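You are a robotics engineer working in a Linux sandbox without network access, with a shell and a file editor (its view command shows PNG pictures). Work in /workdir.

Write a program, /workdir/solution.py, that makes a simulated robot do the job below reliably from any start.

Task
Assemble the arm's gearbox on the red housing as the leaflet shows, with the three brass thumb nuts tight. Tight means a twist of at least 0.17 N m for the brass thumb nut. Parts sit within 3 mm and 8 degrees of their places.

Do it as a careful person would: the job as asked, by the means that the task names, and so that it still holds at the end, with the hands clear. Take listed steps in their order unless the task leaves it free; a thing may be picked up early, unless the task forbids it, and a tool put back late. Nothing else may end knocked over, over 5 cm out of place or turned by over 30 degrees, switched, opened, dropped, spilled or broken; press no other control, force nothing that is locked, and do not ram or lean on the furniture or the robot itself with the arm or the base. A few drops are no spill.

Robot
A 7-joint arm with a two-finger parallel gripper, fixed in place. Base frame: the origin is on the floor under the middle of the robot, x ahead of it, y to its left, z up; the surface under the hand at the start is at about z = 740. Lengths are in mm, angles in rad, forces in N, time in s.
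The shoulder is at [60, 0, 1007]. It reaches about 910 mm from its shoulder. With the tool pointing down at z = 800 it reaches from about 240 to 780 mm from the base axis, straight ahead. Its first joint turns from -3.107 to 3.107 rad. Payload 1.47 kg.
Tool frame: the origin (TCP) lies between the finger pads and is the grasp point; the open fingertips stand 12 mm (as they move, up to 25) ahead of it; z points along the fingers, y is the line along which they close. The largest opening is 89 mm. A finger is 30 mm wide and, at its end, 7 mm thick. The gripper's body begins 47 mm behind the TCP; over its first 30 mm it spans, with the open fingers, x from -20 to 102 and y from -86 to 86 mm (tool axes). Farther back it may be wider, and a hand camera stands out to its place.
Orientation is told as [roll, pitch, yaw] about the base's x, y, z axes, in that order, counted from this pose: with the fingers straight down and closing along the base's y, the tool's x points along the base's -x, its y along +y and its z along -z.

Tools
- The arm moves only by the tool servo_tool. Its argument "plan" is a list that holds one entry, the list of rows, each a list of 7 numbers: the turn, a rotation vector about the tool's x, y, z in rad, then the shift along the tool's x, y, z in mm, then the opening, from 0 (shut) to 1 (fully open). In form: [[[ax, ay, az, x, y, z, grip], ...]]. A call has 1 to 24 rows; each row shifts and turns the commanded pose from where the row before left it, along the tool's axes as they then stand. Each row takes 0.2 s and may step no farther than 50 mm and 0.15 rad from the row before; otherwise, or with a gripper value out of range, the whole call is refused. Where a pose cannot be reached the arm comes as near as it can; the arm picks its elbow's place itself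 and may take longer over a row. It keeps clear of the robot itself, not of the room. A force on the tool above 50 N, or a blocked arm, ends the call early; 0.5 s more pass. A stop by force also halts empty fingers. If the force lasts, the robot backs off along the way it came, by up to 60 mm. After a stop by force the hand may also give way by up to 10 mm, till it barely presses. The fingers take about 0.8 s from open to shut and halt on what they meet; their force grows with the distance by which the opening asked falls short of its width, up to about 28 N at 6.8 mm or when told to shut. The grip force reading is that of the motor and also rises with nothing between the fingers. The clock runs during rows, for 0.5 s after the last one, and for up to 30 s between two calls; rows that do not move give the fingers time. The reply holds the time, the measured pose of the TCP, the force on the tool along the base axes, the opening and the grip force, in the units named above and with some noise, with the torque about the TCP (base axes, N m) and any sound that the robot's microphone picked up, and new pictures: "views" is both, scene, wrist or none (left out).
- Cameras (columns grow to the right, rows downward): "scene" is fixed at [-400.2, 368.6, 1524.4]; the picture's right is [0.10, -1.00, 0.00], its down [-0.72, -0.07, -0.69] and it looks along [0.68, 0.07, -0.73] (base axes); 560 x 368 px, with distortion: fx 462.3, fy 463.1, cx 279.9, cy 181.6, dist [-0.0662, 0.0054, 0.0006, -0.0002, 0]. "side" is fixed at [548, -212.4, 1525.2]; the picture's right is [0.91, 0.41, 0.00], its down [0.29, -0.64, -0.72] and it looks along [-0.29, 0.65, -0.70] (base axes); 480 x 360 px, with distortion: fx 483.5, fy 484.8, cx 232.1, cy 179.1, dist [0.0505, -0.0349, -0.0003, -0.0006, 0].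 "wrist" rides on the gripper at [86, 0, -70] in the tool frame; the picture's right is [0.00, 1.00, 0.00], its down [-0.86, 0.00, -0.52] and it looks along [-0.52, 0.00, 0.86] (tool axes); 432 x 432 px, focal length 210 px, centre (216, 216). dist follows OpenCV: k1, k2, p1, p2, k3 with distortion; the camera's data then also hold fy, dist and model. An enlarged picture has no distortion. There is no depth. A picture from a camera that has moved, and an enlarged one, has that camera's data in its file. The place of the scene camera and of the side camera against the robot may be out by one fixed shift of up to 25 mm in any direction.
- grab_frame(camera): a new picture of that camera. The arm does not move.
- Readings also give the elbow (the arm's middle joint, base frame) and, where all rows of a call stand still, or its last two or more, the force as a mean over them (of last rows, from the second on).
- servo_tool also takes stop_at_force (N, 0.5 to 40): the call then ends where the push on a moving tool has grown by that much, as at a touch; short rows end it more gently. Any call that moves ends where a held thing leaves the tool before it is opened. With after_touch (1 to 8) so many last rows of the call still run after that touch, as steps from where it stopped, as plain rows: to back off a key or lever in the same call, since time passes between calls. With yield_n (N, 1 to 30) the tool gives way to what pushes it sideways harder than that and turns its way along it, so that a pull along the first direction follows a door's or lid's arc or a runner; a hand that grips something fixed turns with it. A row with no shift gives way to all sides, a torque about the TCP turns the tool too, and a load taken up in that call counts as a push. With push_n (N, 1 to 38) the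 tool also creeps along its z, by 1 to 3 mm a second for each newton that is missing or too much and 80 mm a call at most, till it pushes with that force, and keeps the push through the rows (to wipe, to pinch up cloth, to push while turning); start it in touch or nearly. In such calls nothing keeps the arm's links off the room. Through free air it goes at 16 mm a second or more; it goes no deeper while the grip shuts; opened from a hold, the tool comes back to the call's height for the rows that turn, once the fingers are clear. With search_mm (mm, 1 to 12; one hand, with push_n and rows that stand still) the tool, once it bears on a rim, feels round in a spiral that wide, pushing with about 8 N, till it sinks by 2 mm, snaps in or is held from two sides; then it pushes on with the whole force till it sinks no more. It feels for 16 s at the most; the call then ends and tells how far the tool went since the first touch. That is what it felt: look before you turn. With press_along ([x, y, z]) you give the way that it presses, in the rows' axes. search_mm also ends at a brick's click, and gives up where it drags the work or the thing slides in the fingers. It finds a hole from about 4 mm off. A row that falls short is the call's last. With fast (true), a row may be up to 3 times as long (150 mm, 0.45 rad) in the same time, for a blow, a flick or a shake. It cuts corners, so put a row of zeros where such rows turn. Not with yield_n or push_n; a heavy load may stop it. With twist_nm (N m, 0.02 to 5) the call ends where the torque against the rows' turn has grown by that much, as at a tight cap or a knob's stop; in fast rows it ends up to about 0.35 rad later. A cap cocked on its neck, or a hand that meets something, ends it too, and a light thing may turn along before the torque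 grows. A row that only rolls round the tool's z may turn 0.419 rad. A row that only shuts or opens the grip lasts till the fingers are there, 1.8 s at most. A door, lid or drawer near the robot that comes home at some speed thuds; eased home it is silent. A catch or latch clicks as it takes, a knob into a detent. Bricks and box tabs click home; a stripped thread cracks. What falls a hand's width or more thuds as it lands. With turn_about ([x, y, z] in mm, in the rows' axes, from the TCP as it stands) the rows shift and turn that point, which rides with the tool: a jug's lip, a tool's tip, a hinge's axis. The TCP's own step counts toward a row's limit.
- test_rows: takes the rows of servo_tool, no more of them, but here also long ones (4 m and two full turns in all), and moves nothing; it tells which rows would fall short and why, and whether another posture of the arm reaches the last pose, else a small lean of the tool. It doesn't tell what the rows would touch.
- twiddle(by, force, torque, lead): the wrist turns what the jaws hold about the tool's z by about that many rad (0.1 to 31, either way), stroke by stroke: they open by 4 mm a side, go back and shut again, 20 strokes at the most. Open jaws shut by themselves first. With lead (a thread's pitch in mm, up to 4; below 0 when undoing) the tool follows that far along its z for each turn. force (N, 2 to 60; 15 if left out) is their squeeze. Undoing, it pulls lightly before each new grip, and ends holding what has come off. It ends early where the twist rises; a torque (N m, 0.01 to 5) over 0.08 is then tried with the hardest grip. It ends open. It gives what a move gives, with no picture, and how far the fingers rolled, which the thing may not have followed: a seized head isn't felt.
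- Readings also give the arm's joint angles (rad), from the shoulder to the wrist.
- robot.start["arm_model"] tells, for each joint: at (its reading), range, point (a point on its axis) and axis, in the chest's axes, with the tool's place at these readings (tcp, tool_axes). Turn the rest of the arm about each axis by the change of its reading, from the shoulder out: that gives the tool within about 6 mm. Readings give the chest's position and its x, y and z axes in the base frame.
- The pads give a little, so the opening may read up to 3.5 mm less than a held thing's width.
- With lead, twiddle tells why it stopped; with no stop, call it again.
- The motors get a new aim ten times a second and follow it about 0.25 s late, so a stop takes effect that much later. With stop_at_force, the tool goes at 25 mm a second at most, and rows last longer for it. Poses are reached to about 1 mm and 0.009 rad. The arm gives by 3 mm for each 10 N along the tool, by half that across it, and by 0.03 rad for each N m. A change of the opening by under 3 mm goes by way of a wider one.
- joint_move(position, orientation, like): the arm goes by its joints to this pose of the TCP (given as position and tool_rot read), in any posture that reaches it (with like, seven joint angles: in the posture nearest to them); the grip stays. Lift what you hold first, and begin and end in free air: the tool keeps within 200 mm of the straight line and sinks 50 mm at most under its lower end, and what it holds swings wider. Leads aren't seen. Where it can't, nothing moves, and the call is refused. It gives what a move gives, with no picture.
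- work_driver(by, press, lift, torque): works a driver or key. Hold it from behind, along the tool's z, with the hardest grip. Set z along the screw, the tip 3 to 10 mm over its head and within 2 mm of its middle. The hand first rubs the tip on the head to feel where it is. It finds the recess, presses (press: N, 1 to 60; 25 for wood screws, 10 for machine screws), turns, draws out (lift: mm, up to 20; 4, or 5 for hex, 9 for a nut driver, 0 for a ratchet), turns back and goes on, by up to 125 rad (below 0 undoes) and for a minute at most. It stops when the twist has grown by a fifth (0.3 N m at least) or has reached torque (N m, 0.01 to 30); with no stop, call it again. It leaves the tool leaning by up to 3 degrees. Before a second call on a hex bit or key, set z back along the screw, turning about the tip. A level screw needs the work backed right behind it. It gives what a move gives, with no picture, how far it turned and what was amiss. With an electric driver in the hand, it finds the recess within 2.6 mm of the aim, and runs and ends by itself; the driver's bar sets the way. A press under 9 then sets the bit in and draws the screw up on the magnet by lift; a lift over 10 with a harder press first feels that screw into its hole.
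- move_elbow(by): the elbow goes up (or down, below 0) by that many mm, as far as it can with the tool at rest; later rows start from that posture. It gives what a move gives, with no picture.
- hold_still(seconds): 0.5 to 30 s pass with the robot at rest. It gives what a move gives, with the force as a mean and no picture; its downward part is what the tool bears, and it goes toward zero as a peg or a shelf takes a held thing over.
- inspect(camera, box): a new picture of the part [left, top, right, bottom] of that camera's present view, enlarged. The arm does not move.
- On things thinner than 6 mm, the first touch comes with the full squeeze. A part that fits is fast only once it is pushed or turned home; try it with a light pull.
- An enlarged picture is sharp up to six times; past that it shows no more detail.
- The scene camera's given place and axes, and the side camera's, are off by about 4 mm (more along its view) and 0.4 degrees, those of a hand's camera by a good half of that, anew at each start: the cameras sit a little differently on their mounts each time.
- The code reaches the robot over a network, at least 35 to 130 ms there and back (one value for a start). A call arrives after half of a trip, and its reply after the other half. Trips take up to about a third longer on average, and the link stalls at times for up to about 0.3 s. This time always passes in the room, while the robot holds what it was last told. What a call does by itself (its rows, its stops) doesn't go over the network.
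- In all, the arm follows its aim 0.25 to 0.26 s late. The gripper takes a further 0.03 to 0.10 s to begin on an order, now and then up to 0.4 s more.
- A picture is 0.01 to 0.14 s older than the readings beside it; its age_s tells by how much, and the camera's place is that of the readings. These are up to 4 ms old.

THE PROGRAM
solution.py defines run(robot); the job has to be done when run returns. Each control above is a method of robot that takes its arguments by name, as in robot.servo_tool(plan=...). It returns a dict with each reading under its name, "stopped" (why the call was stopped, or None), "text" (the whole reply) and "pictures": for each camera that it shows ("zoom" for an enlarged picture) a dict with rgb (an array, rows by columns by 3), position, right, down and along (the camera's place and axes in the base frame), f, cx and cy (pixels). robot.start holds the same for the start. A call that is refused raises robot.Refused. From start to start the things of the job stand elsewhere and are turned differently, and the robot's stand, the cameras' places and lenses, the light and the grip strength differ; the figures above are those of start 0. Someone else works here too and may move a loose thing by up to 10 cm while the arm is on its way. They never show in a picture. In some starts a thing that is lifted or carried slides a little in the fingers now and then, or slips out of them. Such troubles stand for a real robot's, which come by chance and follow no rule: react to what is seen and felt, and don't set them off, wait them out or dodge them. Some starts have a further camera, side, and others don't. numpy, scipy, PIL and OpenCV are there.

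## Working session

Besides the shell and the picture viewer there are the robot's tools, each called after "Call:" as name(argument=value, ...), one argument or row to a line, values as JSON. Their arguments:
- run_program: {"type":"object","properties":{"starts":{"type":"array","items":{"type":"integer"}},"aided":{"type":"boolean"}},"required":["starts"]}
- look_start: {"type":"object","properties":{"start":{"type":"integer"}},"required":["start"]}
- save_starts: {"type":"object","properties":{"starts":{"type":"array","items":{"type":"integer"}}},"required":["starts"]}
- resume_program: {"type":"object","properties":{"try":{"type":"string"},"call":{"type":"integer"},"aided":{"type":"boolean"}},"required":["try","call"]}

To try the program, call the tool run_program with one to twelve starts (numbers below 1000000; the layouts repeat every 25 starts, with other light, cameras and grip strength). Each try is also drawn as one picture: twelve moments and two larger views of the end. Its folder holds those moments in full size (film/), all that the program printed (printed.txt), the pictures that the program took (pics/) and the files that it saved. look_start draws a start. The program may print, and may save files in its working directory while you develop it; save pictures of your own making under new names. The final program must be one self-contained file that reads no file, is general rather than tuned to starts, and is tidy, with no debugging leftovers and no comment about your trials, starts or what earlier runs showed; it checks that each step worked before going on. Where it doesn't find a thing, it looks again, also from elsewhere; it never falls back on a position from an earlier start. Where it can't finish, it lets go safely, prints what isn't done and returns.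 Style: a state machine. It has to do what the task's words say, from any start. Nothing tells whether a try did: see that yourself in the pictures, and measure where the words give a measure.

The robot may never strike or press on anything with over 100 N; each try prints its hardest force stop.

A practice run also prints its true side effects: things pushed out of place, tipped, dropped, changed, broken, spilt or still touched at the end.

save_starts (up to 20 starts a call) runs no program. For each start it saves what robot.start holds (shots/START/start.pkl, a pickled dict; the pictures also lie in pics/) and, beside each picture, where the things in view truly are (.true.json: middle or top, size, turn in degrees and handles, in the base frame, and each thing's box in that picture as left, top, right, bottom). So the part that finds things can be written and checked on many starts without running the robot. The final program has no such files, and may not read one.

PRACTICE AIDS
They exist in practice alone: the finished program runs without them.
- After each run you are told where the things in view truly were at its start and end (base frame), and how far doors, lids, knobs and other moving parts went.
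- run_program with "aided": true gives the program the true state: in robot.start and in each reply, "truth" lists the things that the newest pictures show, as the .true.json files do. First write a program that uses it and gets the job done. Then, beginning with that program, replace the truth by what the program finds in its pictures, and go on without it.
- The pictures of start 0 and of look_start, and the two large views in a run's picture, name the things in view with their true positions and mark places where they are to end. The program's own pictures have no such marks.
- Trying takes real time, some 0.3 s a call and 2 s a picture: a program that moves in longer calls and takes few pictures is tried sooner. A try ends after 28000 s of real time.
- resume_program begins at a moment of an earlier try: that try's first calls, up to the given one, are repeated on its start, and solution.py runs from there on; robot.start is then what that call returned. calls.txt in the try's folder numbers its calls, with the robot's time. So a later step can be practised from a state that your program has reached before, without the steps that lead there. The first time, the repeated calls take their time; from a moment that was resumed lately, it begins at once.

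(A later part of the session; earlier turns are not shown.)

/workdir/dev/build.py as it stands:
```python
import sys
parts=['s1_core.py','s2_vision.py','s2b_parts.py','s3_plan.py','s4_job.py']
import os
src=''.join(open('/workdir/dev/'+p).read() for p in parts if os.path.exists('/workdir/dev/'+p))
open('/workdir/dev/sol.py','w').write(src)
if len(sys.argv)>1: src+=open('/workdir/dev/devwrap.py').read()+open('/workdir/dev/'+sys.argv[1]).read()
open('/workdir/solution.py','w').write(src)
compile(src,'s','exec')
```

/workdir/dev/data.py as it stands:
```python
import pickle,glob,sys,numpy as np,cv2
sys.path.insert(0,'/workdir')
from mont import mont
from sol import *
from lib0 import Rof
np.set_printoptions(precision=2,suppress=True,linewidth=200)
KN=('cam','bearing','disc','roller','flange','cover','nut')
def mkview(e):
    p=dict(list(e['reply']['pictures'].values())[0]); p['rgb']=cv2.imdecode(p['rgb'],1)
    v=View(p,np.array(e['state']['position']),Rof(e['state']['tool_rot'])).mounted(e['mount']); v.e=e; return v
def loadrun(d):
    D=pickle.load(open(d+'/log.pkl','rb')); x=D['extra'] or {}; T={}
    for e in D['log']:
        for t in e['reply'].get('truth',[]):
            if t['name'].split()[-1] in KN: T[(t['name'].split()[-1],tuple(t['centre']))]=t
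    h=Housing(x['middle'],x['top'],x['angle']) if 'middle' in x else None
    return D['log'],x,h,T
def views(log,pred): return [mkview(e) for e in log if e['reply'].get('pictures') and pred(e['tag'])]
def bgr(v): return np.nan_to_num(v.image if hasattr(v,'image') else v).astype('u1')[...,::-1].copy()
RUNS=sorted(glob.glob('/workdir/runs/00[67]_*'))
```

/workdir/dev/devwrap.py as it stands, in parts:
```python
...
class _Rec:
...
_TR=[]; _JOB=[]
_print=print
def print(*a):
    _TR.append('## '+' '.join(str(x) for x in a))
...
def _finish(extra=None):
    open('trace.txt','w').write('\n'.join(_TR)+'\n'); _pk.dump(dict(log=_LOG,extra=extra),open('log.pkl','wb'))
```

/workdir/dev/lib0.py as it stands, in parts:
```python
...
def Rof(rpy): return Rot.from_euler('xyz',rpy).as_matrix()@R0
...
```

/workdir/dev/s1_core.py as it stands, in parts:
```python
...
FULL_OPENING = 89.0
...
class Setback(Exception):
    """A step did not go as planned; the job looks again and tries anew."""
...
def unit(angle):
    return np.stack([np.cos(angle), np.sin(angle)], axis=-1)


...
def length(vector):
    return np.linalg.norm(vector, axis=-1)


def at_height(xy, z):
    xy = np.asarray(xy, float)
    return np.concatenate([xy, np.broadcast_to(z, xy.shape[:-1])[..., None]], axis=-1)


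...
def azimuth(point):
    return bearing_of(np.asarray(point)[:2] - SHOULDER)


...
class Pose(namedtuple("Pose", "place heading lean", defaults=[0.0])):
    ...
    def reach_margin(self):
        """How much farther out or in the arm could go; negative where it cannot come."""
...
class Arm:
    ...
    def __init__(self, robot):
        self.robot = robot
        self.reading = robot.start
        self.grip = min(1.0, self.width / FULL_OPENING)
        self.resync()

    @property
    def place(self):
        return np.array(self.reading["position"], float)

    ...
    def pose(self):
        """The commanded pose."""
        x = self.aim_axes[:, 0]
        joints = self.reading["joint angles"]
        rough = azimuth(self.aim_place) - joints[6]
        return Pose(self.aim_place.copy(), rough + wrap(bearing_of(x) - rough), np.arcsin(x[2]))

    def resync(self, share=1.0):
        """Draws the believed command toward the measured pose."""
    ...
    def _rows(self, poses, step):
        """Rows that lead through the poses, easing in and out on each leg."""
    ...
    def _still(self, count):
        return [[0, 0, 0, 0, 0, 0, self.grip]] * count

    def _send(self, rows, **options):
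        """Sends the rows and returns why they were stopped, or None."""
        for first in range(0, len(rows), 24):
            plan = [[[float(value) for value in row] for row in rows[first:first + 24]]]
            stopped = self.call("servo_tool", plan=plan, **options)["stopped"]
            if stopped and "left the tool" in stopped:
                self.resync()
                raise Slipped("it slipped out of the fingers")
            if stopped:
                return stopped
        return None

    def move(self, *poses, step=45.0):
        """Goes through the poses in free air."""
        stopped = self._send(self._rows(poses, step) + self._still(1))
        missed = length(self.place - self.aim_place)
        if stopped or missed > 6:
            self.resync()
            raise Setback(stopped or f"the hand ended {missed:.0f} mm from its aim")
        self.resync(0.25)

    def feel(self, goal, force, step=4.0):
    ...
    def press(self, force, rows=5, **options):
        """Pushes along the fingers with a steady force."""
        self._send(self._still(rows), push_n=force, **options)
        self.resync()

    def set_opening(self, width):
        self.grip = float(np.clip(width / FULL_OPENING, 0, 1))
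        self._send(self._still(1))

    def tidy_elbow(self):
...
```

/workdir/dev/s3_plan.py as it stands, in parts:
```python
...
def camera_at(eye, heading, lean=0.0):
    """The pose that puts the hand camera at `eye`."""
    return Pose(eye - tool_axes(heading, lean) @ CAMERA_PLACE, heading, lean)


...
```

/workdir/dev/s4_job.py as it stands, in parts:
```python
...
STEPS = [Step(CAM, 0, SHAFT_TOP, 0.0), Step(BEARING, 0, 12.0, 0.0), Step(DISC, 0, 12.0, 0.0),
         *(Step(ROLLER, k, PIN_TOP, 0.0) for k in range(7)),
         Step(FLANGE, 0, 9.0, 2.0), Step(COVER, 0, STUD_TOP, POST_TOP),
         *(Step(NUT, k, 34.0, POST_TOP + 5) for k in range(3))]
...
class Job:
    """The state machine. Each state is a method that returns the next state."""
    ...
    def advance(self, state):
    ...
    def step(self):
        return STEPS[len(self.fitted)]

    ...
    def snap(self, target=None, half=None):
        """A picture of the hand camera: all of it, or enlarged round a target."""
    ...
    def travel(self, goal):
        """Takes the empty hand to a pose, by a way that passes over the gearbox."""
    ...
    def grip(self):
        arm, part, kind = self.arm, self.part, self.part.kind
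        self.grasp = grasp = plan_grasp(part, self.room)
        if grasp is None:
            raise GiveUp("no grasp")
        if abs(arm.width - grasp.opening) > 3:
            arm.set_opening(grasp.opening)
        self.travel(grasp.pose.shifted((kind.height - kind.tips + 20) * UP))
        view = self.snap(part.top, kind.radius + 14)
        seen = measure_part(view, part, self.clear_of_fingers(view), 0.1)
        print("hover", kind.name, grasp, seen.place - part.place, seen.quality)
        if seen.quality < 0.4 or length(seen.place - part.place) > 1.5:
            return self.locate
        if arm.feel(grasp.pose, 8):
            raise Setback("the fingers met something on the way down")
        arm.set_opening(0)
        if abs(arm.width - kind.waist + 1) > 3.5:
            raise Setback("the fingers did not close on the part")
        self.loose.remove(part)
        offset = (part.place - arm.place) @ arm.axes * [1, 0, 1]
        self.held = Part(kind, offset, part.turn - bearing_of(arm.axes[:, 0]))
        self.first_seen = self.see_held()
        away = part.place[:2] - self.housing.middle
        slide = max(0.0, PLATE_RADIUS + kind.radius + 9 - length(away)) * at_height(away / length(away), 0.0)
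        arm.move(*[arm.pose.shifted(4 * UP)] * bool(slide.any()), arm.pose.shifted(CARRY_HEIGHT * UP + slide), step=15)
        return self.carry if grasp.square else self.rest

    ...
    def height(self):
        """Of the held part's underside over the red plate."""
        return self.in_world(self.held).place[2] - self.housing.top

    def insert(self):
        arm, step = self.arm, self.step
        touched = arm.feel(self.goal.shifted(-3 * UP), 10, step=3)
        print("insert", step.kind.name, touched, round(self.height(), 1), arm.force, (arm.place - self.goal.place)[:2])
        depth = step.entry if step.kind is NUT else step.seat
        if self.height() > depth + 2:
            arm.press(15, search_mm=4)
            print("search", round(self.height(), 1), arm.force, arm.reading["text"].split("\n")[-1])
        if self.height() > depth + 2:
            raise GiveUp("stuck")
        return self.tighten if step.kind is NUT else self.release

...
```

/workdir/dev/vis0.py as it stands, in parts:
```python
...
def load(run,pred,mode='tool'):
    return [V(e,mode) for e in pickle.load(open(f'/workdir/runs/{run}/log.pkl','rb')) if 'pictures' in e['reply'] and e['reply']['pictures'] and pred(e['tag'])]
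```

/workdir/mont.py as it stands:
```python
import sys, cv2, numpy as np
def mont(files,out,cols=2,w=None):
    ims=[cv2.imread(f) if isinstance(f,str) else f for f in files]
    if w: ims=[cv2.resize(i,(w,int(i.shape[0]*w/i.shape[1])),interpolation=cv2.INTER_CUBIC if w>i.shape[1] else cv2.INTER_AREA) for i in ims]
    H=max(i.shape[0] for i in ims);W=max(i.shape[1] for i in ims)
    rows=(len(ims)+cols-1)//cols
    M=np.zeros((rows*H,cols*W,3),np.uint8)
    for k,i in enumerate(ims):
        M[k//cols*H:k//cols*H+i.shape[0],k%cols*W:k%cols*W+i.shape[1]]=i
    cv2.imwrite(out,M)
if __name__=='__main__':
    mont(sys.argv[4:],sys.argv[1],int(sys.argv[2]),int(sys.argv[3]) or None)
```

View /workdir/runs/008_start31/film.png

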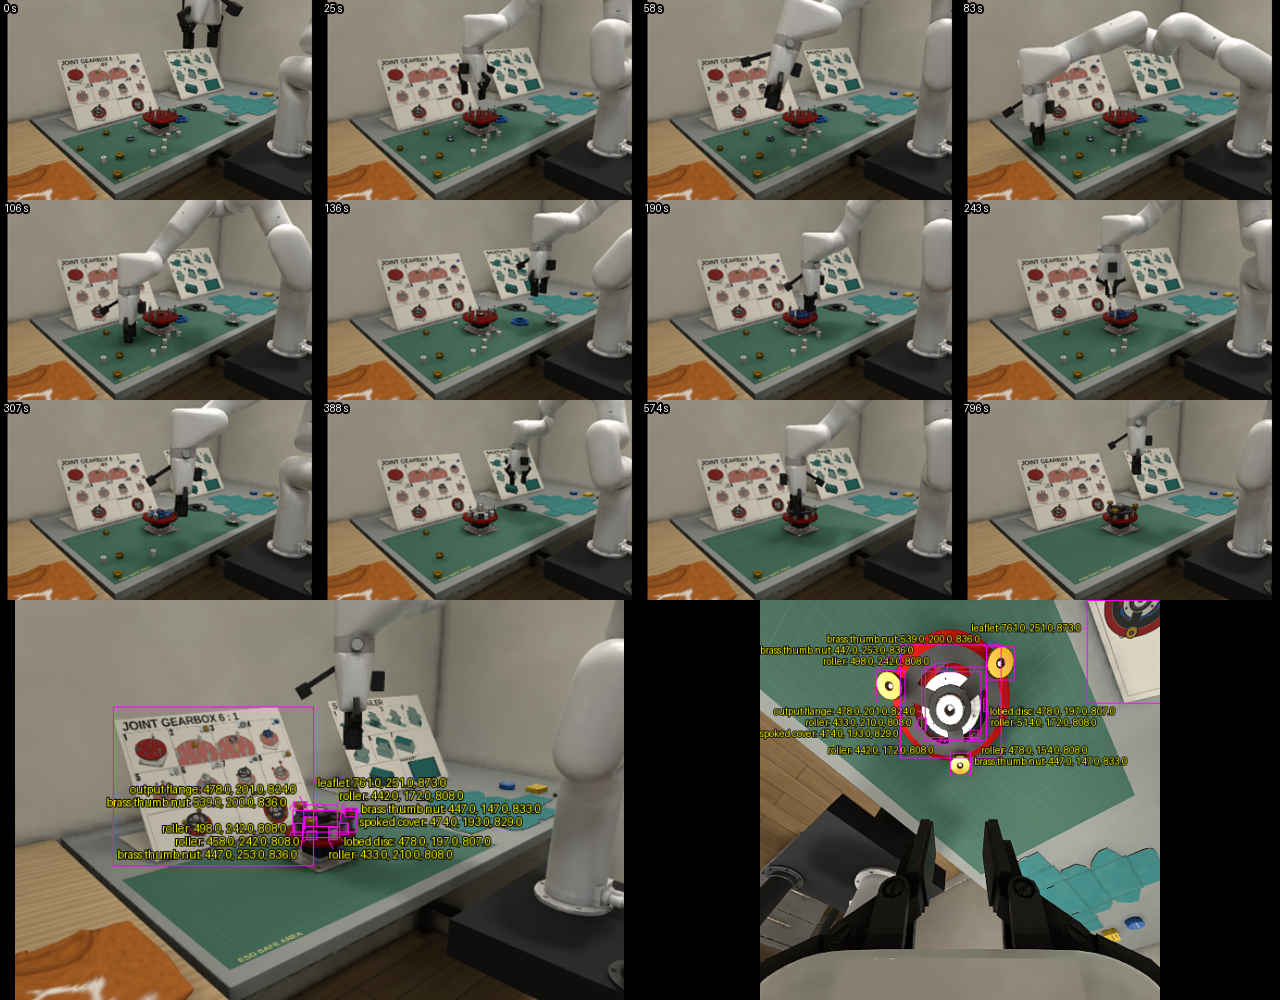

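```bash
cd /workdir/dev && cat > t5.py <<'E'
from data import *
for d in sorted(glob.glob('/workdir/runs/0[01][890]_*')):
    log=pickle.load(open(d+'/log.pkl','rb'))['log']
    for i,e in enumerate(log):
        if 'search_mm' in e['args']:
            p0=np.array(e['reply']['position']); R=Rof(e['reply']['tool_rot'])
            j=i+1
            while j<len(log) and (log[j]['name']!='servo_tool' or not np.any(np.array(log[j]['args']['plan'][0])[:,:6])):
                if log[j]['name']=='twiddle': break
                j+=1
            if j>=len(log) or log[j]['name']=='twiddle': continue
            p=p0.copy()
            for r in log[j]['args']['plan'][0]:
                p=p+R@r[3:6]; R=R@Rotation.from_rotvec(r[:3]).as_matrix()
            print(d[-11:],e['tag'],'before',np.array(log[i-1]['reply']['position'])-p0,'rot',np.array(e['reply']['tool_rot'])-log[i-1]['reply']['tool_rot'],'F',e['reply']['wrist_force'],'open',np.array(log[j-1]['reply']['position'])-p0,'miss',np.array(log[j]['reply']['position'])-p, 't',round(e['reply']['time_s']-log[i-1]['reply']['time_s'],1), e['reply']['text'].split('first touch')[-1][:30].split('\n')[0])
E
python3 t5.py; python3 - <<'E'
import pickle
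log=pickle.load(open('/workdir/runs/010_start25/log.pkl','rb'))['log']
for e in log[267:270]:
    print(e['n'],e['args']); print(e['reply']['text'])
E
```

```text
008_start31 insert roller before [ 0.4  1.  19.9] rot [0.   0.02 0.  ] F [-0.1, -0.2, 0.7] open [ 0.1 -0.1 -0.1] miss [ 0.2  -0.6  -0.55] t 9.2 : [-0.6, -0.9, -0.1]
008_start31 insert roller before [ 0.9  0.6 19.8] rot [-0.    0.01  0.  ] F [0.4, -0.2, 0.1] open [ 0.   0.  -0.1] miss [ 1.5  -0.2  -0.05] t 3.7 : [-0.5, -0.2, -7.1]
008_start31 insert roller before [ 0.9 -0.2 20.4] rot [0.01 0.   0.  ] F [0.0, 0.4, 0.2] open [ 0.1  0.  -0.1] miss [0.3  0.1  0.35] t 3.1 : [-0.9, -0.1, -20.3]
009_start25 insert roller before [ 0.1  0.8 20.3] rot [-0. -0.  0.] F [1.2, -0.5, 1.4] open [-0.1 -0.1 -0.1] miss [ 2.3   0.8  -0.45] t 3.8 : [0.0, -0.3, -8.8]
009_start25 insert roller before [-0.3  0.4 21.5] rot [0.01 0.   0.  ] F [0.1, -1.0, 1.8] open [0.1 0.3 0. ] miss [ 0.9  -0.6   0.55] t 4.7 : [-0.2, -0.8, -12.5]
009_start30 insert roller before [ 0.1  1.4 20.4] rot [0.01 0.   0.  ] F [-0.7, -0.4, 0.3] open [ 0.   0.1 -0.1] miss [0.8  0.6  0.24] t 3.6 : [-0.2, -1.7, -20.6]
009_start30 insert roller before [ 0.4  0.7 20.2] rot [-0.   -0.01  0.  ] F [0.3, 1.5, 0.8] open [ 0.  -0.1  0. ] miss [-0.2   0.4   0.14] t 5.5 : [-0.4, -0.4, -13.0]
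009_start30 insert roller before [-0.1  1.1 19.9] rot [0.02 0.02 0.01] F [0.0, -0.8, -0.2] open [ 0.   0.  -0.1] miss [ 0.7   0.7  -0.06] t 9.4 : [0.0, -1.1, -0.5]
010_start25 insert roller before [ 0.7  0.9 21.5] rot [-0.    0.01  0.  ] F [0.3, 0.1, 0.4] open [ 0.   0.  -0.1] miss [-1.2   0.3   1.29] t 3.4 : [-0.7, -1.1, -21.7]
010_start25 insert roller before [-0.4  0.9 20.6] rot [-0.02  0.   -0.  ] F [-0.8, -0.4, 1.3] open [0.1 0.  0. ] miss [ 0.3   0.6  -0.91] t 8.9 : [0.3, -0.8, -0.8]
010_start25 insert cover before [ 2.1  1.3 16.4] rot [ 0.01 -0.04 -0.07] F [5.7, -7.4, 10.4] open [ 0.  -0.1 -0.1] miss [-5.5   1.6  -5.61] t 18.3 : [-2.2, -1.4, -0.2]
010_start26 insert roller before [ 0.8  0.4 20.8] rot [-0.    0.01 -0.  ] F [0.7, -0.5, 0.4] open [-0.1  0.  -0.1] miss [-0.5  -0.2  -0.29] t 4.8 : [-0.9, -0.2, -11.2]
010_start26 insert nut before [1.  1.8 6.2] rot [-0.    0.03 -0.  ] F [0.0, -0.8, 0.8] open [ 0.   0.  -0.1] miss [ 0.1  -0.1  -0.39] t 7.9 : [-0.4, -0.2, -0.8]
010_start30 insert cam before [-0.1 -1.1 23.2] rot [ 0.   -0.01 -0.  ] F [-0.3, -0.2, -0.6] open [ 0.   0.2 -0.1] miss [-1.    0.7   0.04] t 10.6 : [-0.3, 1.4, -1.6]
268 {'plan': [[[0.0, 0.0, 0.0, 0.0, 0.0, 0.0, 0.0], [0.0, 0.0, 0.0, 0.0, 0.0, 0.0, 0.0], [0.0, 0.0, 0.0, 0.0, 0.0, 0.0, 0.0], [0.0, 0.0, 0.0, 0.0, 0.0, 0.0, 0.0], [0.0, 0.0, 0.0, 0.0, 0.0, 0.0, 0.0]]], 'push_n': 15, 'search_mm': 4}
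time_s: 482.8
position: [267.3, 480.4, 849.3]
tool_rot: [0.007, -0.037, -2.52]
wrist_force: [5.7, -7.4, 10.4]
mean force: [-0.14, -0.46, 6.59]
torque: [-0.02, 0.02, -0.06]
grip_width: 43.0
finger_force: 21.0
joint angles: [0.532, 0.429, 0.689, 1.939, -0.321, 0.923, 0.761]
elbow: [179.9, 109.3, 1256.7]
joints allow a turn about the tool's z of: [2.443, -4.189]
the tool went since the first touch: [-2.2, -1.4, -0.2]
chest position: [-0.1, -0.4, 1007.1]
chest axes: [[1.0, 0.0, 0.0], [0.0, 1.0, 0.0003], [0.0, -0.0003, 1.0]]
269 {'plan': [[[0.0, 0.0, 0.0, 0.0, 0.0, 0.0, 0.5842696629213483]]]}
time_s: 484.7
position: [267.3, 480.3, 849.2]
tool_rot: [0.007, -0.037, -2.52]
wrist_force: [0.4, 0.2, 0.0]
mean force: [-0.12, -0.12, -0.04]
torque: [0.01, -0.02, -0.01]
grip_width: 52.1
finger_force: 0.1
joint angles: [0.531, 0.429, 0.689, 1.941, -0.321, 0.923, 0.761]
elbow: [178.5, 109.1, 1257.2]
joints allow a turn about the tool's z of: [2.443, -4.189]
chest position: [-0.1, -0.1, 1007.1]
chest axes: [[1.0, 0.0, 0.0], [0.0, 1.0, 0.0], [0.0, 0.0, 1.0]]
270 {'plan': [[[0.007000000000000005, -5.5003525931039514e-18, 2.7505244887373668e-17, -0.23802753814167485, 0.0450113177646514, -6.43008322534185, 0.5842696629213483], [-7.703936285266504e-19, 1.4136283931889305e-18, 2.198124313285398e-17, -0.4760550762833456, -4.228397854577987e-17, -12.860481531194518, 0.5842696629213483], [2.055805282048282e-20, 1.4136283931889305e-18, 2.1951964558635216e-17, -0.4760550762833456, -2.191206313794939e-17, -12.860481531194518, 0.5842696629213483], [4.1603389349404983e-19, 1.4136283931889305e-18, 2.193732527152583e-17, -0.2380275381416749, -5.8630527170171235e-18, -6.430240765597316, 0.5842696629213483], [0.0, 0.0, 0.0, 0.0, 0.0, 0.0, 0.5842696629213483]]]}
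time_s: 486.3
position: [261.8, 482.0, 882.3]
tool_rot: [-0.005, -0.044, -2.514]
wrist_force: [0.3, 0.0, -0.1]
torque: [-0.03, 0.0, -0.03]
grip_width: 52.1
finger_force: 0.1
joint angles: [0.51, 0.374, 0.724, 1.913, -0.258, 0.993, 0.721]
elbow: [166.1, 97.9, 1265.6]
joints allow a turn about the tool's z of: [2.443, -4.189]
chest position: [-0.1, -0.1, 1007.1]
chest axes: [[1.0, 0.0, 0.0], [0.0, 1.0, 0.0], [0.0, 0.0, 1.0]]
```

```bash
cd /workdir/dev && grep -h "^## seated\|^==== release" /workdir/runs/0{08,09,10}_*/trace.txt | paste - - | awk '{$1="";$2="";print}' | sort -k1,1 | cut -c1-80 | awk '{printf "%s | ", $0; if(NR%3==0) print ""}' | sed 's/## seated//g; s/  */ /g'; python3 - <<'E'
import pickle
log=pickle.load(open('/workdir/runs/010_start29/log.pkl','rb'))['log']
for t in log[-1]['reply']['truth']:
    if t['name'] in('roller','brass thumb nut'): print(t)
E
```

```text
 [ 0.02 0.06 -0. ] 0.0 0.88 ==== release roller | [ 0.82 -0.08 -0. ] -0.6 0.75 ==== release cover | [-0. -0.46 0. ] -0.0 0.39 [-0.09 0.4 -0. ] 0.0 0.45 | 
 [-0.18 0.09 0. ] 0.0 0.74 [ 0.46 0.64 -0. ] -0.0 0.32 | [-0.38 -0.11 0. ] -0.0 0.73 ==== release roller | [-0.38 -0.18 0. ] -0.0 0.8 ==== release roller | 
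 [-0.41 0.1 0. ] -0.0 0.8 ==== release flange | [-0.42 -0.37 -0. ] 0.0 0.79 ==== release roller | [-0.48 0.98 -0. ] -0.0 0.41 [-0.25 -0.98 -0. ] -0.0 0.39 | 
 [-0.74 0.18 -0.01] 0.0 0.77 ==== release roller | [-0.74 0.38 -0. ] 0.1 0.88 ==== release roller | [-0.81 -0.37 -0. ] 0.0 1.0 ==== release disc | 
 [-0.89 0.16 -0. ] -0.0 0.77 ==== release roller | [-0.97 1.03 0. ] -0.0 0.45 | [0.34 0.37 0. ] 10.5 0.71 ==== release bearing | 
 bearing [ 0.02 -0.55 0. ] -0.0 0.99 | bearing [ 0.38 -0.38 0. ] 0.0 0.98 | bearing [-0.16 0.36 0. ] 61.0 0.95 | 
 bearing [-0.18 -0.55 0. ] 14.8 1.0 | bearing [-0.29 1.26 0. ] -0.0 0.95 | bearing [-0.49 0.07 0. ] 15.5 0.96 | 
 bearing [-0.82 -0.53 -0. ] 59.7 0.95 | bearing [0.49 0.41 0. ] 14.0 0.99 | cam [-0.32 -0.2 -0. ] -1.6 0.67 | 
 cam [-0.33 -0.02 -0. ] 6.7 0.58 | cam [-0.41 -0.15 0. ] -4.7 0.71 | cam [-0.44 -0.1 0. ] 1.5 0.73 | 
 cam [-0.53 0.13 -0. ] 2.7 0.62 | cam [-0.62 0.26 0. ] -2.4 0.64 | cam [-0.62 0.32 0. ] 0.1 0.78 | 
 cam [-0.9 -0.04 0. ] -1.5 0.7 | cover [ 0.71 -0.13 0. ] 6.1 0.75 | cover [ 0.72 -0.24 -0. ] -0.1 0.72 | 
 cover [ 2.35 -0.04 -0. ] -5.5 0.7 | cover [-0.19 -0.32 -0. ] 0.4 0.74 | cover ==== release cam | 
 disc [ 0.26 0.11 -0. ] 0.2 0.87 | disc [ 0.49 -0.36 0. ] -0.8 0.9 | disc [-0.03 -0.45 0. ] 0.1 0.87 | 
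 disc [-0.39 -1.27 -0. ] -0.6 0.87 | disc [-0.65 2.11 -0. ] 0.1 0.88 | disc [0.03 0.5 0. ] -0.9 0.92 | 
 disc [0.19 0.18 0. ] -0.5 0.89 | flange [ 0.05 -0.44 0. ] 0.1 0.79 | flange [ 0.99 -0.64 -0. ] -0.1 0.81 | 
 flange [ 1.01 -0.17 -0. ] -0.3 0.82 | flange [0.34 0.78 0. ] 0.0 0.73 | flange [0.66 0.03 0. ] -0.3 0.73 | 
 nut [ 0. 0.02 -0. ] -0.0 0.94 | nut [ 0.54 0.17 -0. ] 0.0 0.87 | nut [ 0.68 -0.11 -0. ] 0.0 0.9 | 
 nut [ 0.86 -0.18 0. ] 0.0 0.91 | nut [ 2.4 -0.1 -0.02] 0.0 0.84 | nut [-0.3 0.24 0. ] -0.0 0.93 | 
 nut [0.13 0.04 0. ] -0.0 0.93 | roller [ 0.03 -0.13 -0. ] -0.0 0.86 | roller [ 0.07 -0.02 -0. ] -0.0 0.82 | 
 roller [ 0.12 -0.08 0. ] -0.0 0.84 | roller [ 0.25 -0.04 -0. ] -0.0 0.79 | roller [-0.01 0. 0. ] -0.0 0.79 | 
 roller [-0.04 -0.06 0. ] 0.0 0.86 | roller [-0.04 -0.08 -0. ] 0.0 0.79 | roller [-0.07 -0.1 -0. ] 0.0 0.75 | 
 roller [-0.07 -0.63 0. ] 0.0 0.79 | roller [-0.08 -0.01 -0. ] 0.0 0.84 | roller [-0.1 0.55 0. ] 0.0 0.8 | 
 roller [-0.11 0.35 -0. ] -0.0 0.84 | roller [-0.14 -0.29 -0. ] -0.0 0.8 | roller [-0.16 -0.04 0. ] 0.0 0.77 | 
 roller [-0.16 0.14 0. ] -0.0 0.77 | roller [-0.18 -0.31 0. ] 0.0 0.82 | roller [-0.23 0.11 0. ] 0.0 0.82 | 
 roller [-0.25 -0.33 0. ] -0.0 0.8 | roller [-0.26 0.15 0. ] 0.0 0.79 | roller [-0.3 -0.06 0. ] -0.0 0.77 | 
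 roller [-0.3 0.3 0. ] -0.0 0.8 | roller [-0.31 -0.48 0. ] -0.0 0.82 | roller [-0.32 0.22 0. ] 0.0 0.73 | 
 roller [-0.33 -0.27 0. ] 0.0 0.75 | roller [-0.33 0.16 -0. ] 0.0 0.71 | roller [-0.35 -0.07 0. ] 0.0 0.7 | 
 roller [-0.37 0.36 -0.01] 0.0 0.77 | roller [-0.38 -0.59 0. ] -0.0 0.77 | roller [-0.38 0.24 0. ] 0.0 0.82 | 
 roller [-0.43 -0.13 0. ] 0.0 0.77 | roller [-0.45 0.55 0. ] 0.0 0.7 | roller [-0.46 0.13 -0.01] 0.0 0.71 | 
 roller [-0.48 0.3 0. ] 0.0 0.62 | roller [-0.52 -0.07 -0. ] -0.0 0.73 | roller [-0.59 0.19 -0. ] 0.0 0.77 | 
 roller [-0.6 -0. -0. ] 0.0 0.79 | roller [-0.64 -0.2 -0.01] 0.0 0.77 | roller [-0.65 -0.14 -0. ] 0.0 0.77 | 
 roller [-0.7 -0.16 -0. ] 0.0 0.75 | roller [-0.74 -0.28 0. ] -0.0 0.73 | roller [-0.77 -0.11 0. ] 0.0 0.77 | 
 roller [-0.8 -0.27 0. ] -0.0 0.7 | roller [-0.83 0.15 0. ] -0.0 0.86 | roller [-0.89 0.16 -0. ] 0.0 0.73 | 
 roller [0.01 0.71 0. ] 0.0 0.79 | roller [0.02 0. 0. ] 0.0 0.79 | {'name': 'roller', 'centre': [300.0, 447.0, 808.0], 'size': [16.0, 16.0, 20.0], 'yaw': -91.0, 'tilt': 0, 'foot_top_z': [798.0, 818.0]}
{'name': 'roller', 'centre': [252.0, 523.0, 808.0], 'size': [16.0, 16.0, 20.0], 'yaw': -157.0, 'tilt': 0, 'foot_top_z': [798.0, 818.0]}
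{'name': 'roller', 'centre': [158.0, 512.0, 748.0], 'size': [16.0, 16.0, 20.0], 'yaw': 34.0, 'tilt': 90, 'foot_top_z': [739.0, 757.0]}
{'name': 'roller', 'centre': [313.0, 485.0, 808.0], 'size': [16.0, 16.0, 20.0], 'yaw': -138.0, 'tilt': 0, 'foot_top_z': [798.0, 818.0]}
{'name': 'roller', 'centre': [292.0, 518.0, 808.0], 'size': [16.0, 16.0, 20.0], 'yaw': -121.0, 'tilt': 0, 'foot_top_z': [798.0, 818.0]}
{'name': 'roller', 'centre': [229.0, 757.0, 750.0], 'size': [16.0, 16.0, 20.0], 'yaw': -173.0, 'tilt': 0, 'foot_top_z': [740.0, 760.0]}
{'name': 'roller', 'centre': [90.0, 436.0, 750.0], 'size': [16.0, 16.0, 20.0], 'yaw': -152.0, 'tilt': 0, 'foot_top_z': [740.0, 760.0]}
{'name': 'brass thumb nut', 'centre': [91.0, 655.0, 747.0], 'size': [24.0, 24.0, 14.0], 'yaw': 37.0, 'tilt': 0, 'foot_top_z': [740.0, 754.0]}
{'name': 'brass thumb nut', 'centre': [226.0, 556.0, 747.0], 'size': [24.0, 24.0, 14.0], 'yaw': 137.0, 'tilt': 0, 'foot_top_z': [740.0, 754.0]}
{'name': 'brass thumb nut', 'centre': [319.0, 553.0, 747.0], 'size': [24.0, 24.0, 14.0], 'yaw': -65.0, 'tilt': 0, 'foot_top_z': [740.0, 754.0]}
```

```bash
cd /workdir/dev && python3 - <<'E'
import re
s=open('s1_core.py').read()
s=s.replace('''        self.grip = min(1.0, self.width / FULL_OPENING)
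        self.resync()
''','''        self.grip = min(1.0, self.width / FULL_OPENING)
        self.holding = 0.0   # the opening that the held part gives
        self.resync()
''')
s=s.replace('''            if stopped and "left the tool" in stopped:
                self.resync()
''','''            if "left the tool" in (stopped or "") or self.width < self.holding - 3.5:
                self.holding = 0.0
                self.resync()
''')
s=s.replace('''        stopped = self._send(self._rows(poses, step) + self._still(1))
        missed = length(self.place - self.aim_place)
        if stopped or missed > 6:
            self.resync()
            raise Setback(stopped or f"the hand ended {missed:.0f} mm from its aim")
        self.resync(0.25)
''','''        for way in (poses, poses[-1:]):
            stopped = self._send(self._rows(way, step) + self._still(1))
            missed = length(self.place - self.aim_place)
            if not stopped and missed < 3:
                return self.resync(0.25)
            self.resync()
            if stopped or missed > 15:
                break
        raise Setback(stopped or f"the hand ended {missed:.0f} mm from its aim")
''')
s=s.replace('''        self.grip = float(np.clip(width / FULL_OPENING, 0, 1))
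        self._send(self._still(1))
''','''        self.grip, self.holding = float(np.clip(width / FULL_OPENING, 0, 1)), 0.0
        self._send(self._still(1))

    def shut(self):
        self.set_opening(0)
        self.holding = self.width
''')
open('s1_core.py','w').write(s)
s=open('s4_job.py').read()
s=s.replace("        arm.set_opening(0)\n","        arm.shut()\n")
s=s.replace('''        if self.height() > depth + 2:
            arm.press(15, search_mm=4)
            print("search", round(self.height(), 1), arm.force, arm.reading["text"].split("\\n")[-1])
''','''        for options in ({}, {"search_mm": 4}):
            if self.height() > depth + 2:
                arm.press(15, **options)
                print("search", options, round(self.height(), 1), arm.force)
''')
open('s4_job.py','w').write(s)
open('d2.py','w').write('''def _snapshots(job,rec,kind):
    arm=job.arm; rec.tag='snap'
    rec.grab_frame(camera='scene'); seen=list(rec.truth)
    job.snap(); seen+=rec.truth
    known=[p.place[:2] for p in job.loose+job.fitted if p.kind is kind]
    c=[t for t in seen if t['name'].split()[-1]==kind.name and (t['tilt']>3 or all(length(k-t['centre'][:2])>4 for k in known))]
    _print('lost',[(t['centre'],t['tilt'],round(float(length(job.housing.middle-t['centre'][:2])))) for t in c[:1]])
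    if not c or c[0]['centre'][2]<700: return
    p=np.array(c[0]['centre']); rec.tag='fallen '+kind.name
    for turn,back in ((0,0),(0,80),(1.8,80),(-1.8,80)):
        h=azimuth(p)+turn; pose=camera_at(at_height(p[:2]+back*unit(h),max(p[2]+165,job.housing.top+160)),h)
        if pose.reach_margin()>0: job.travel(pose); job.snap(p,kind.radius+25)
def run(robot):
    rec=_Rec(robot); job=Job(rec); _JOB.append(job); ex={}
    state=job.find_housing
    try:
        while state:
            last=rec.tag
            rec.tag=state.__name__+' '+(job.step.kind.name if len(job.fitted)<len(STEPS) else '')
            _TR.append('==== '+rec.tag)
            if state.__name__=='tighten' and _FAST: state=job.release
            if state.__name__=='look_for_lost': _print('slip',last,'up',round(job.arm.place[2]-job.housing.table),'dist',length(job.arm.place[:2]-job.housing.middle).round())
            state=job.advance(state)
    except Exception as e:
        print(rec.tag,_tb.format_exc()[-600:]); _print('FAIL',rec.tag,repr(e))
        if 'lost' in repr(e): _snapshots(job,rec,job.step.kind)
    finally:
        h=job.housing; ex.update(middle=h.middle,top=h.top,angle=h.angle,mount=job.mount,outward=job.outward,flat=job.flat,leaflet=tuple(job.leaflet),
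            loose=[(p.kind.name,p.place,p.turn) for p in job.loose],fitted=[(p.kind.name,p.place,p.turn) for p in job.fitted])
        _finish(ex)
_FAST=True
''')
E
python3 build.py d2.py
```

```text
(no output)
```

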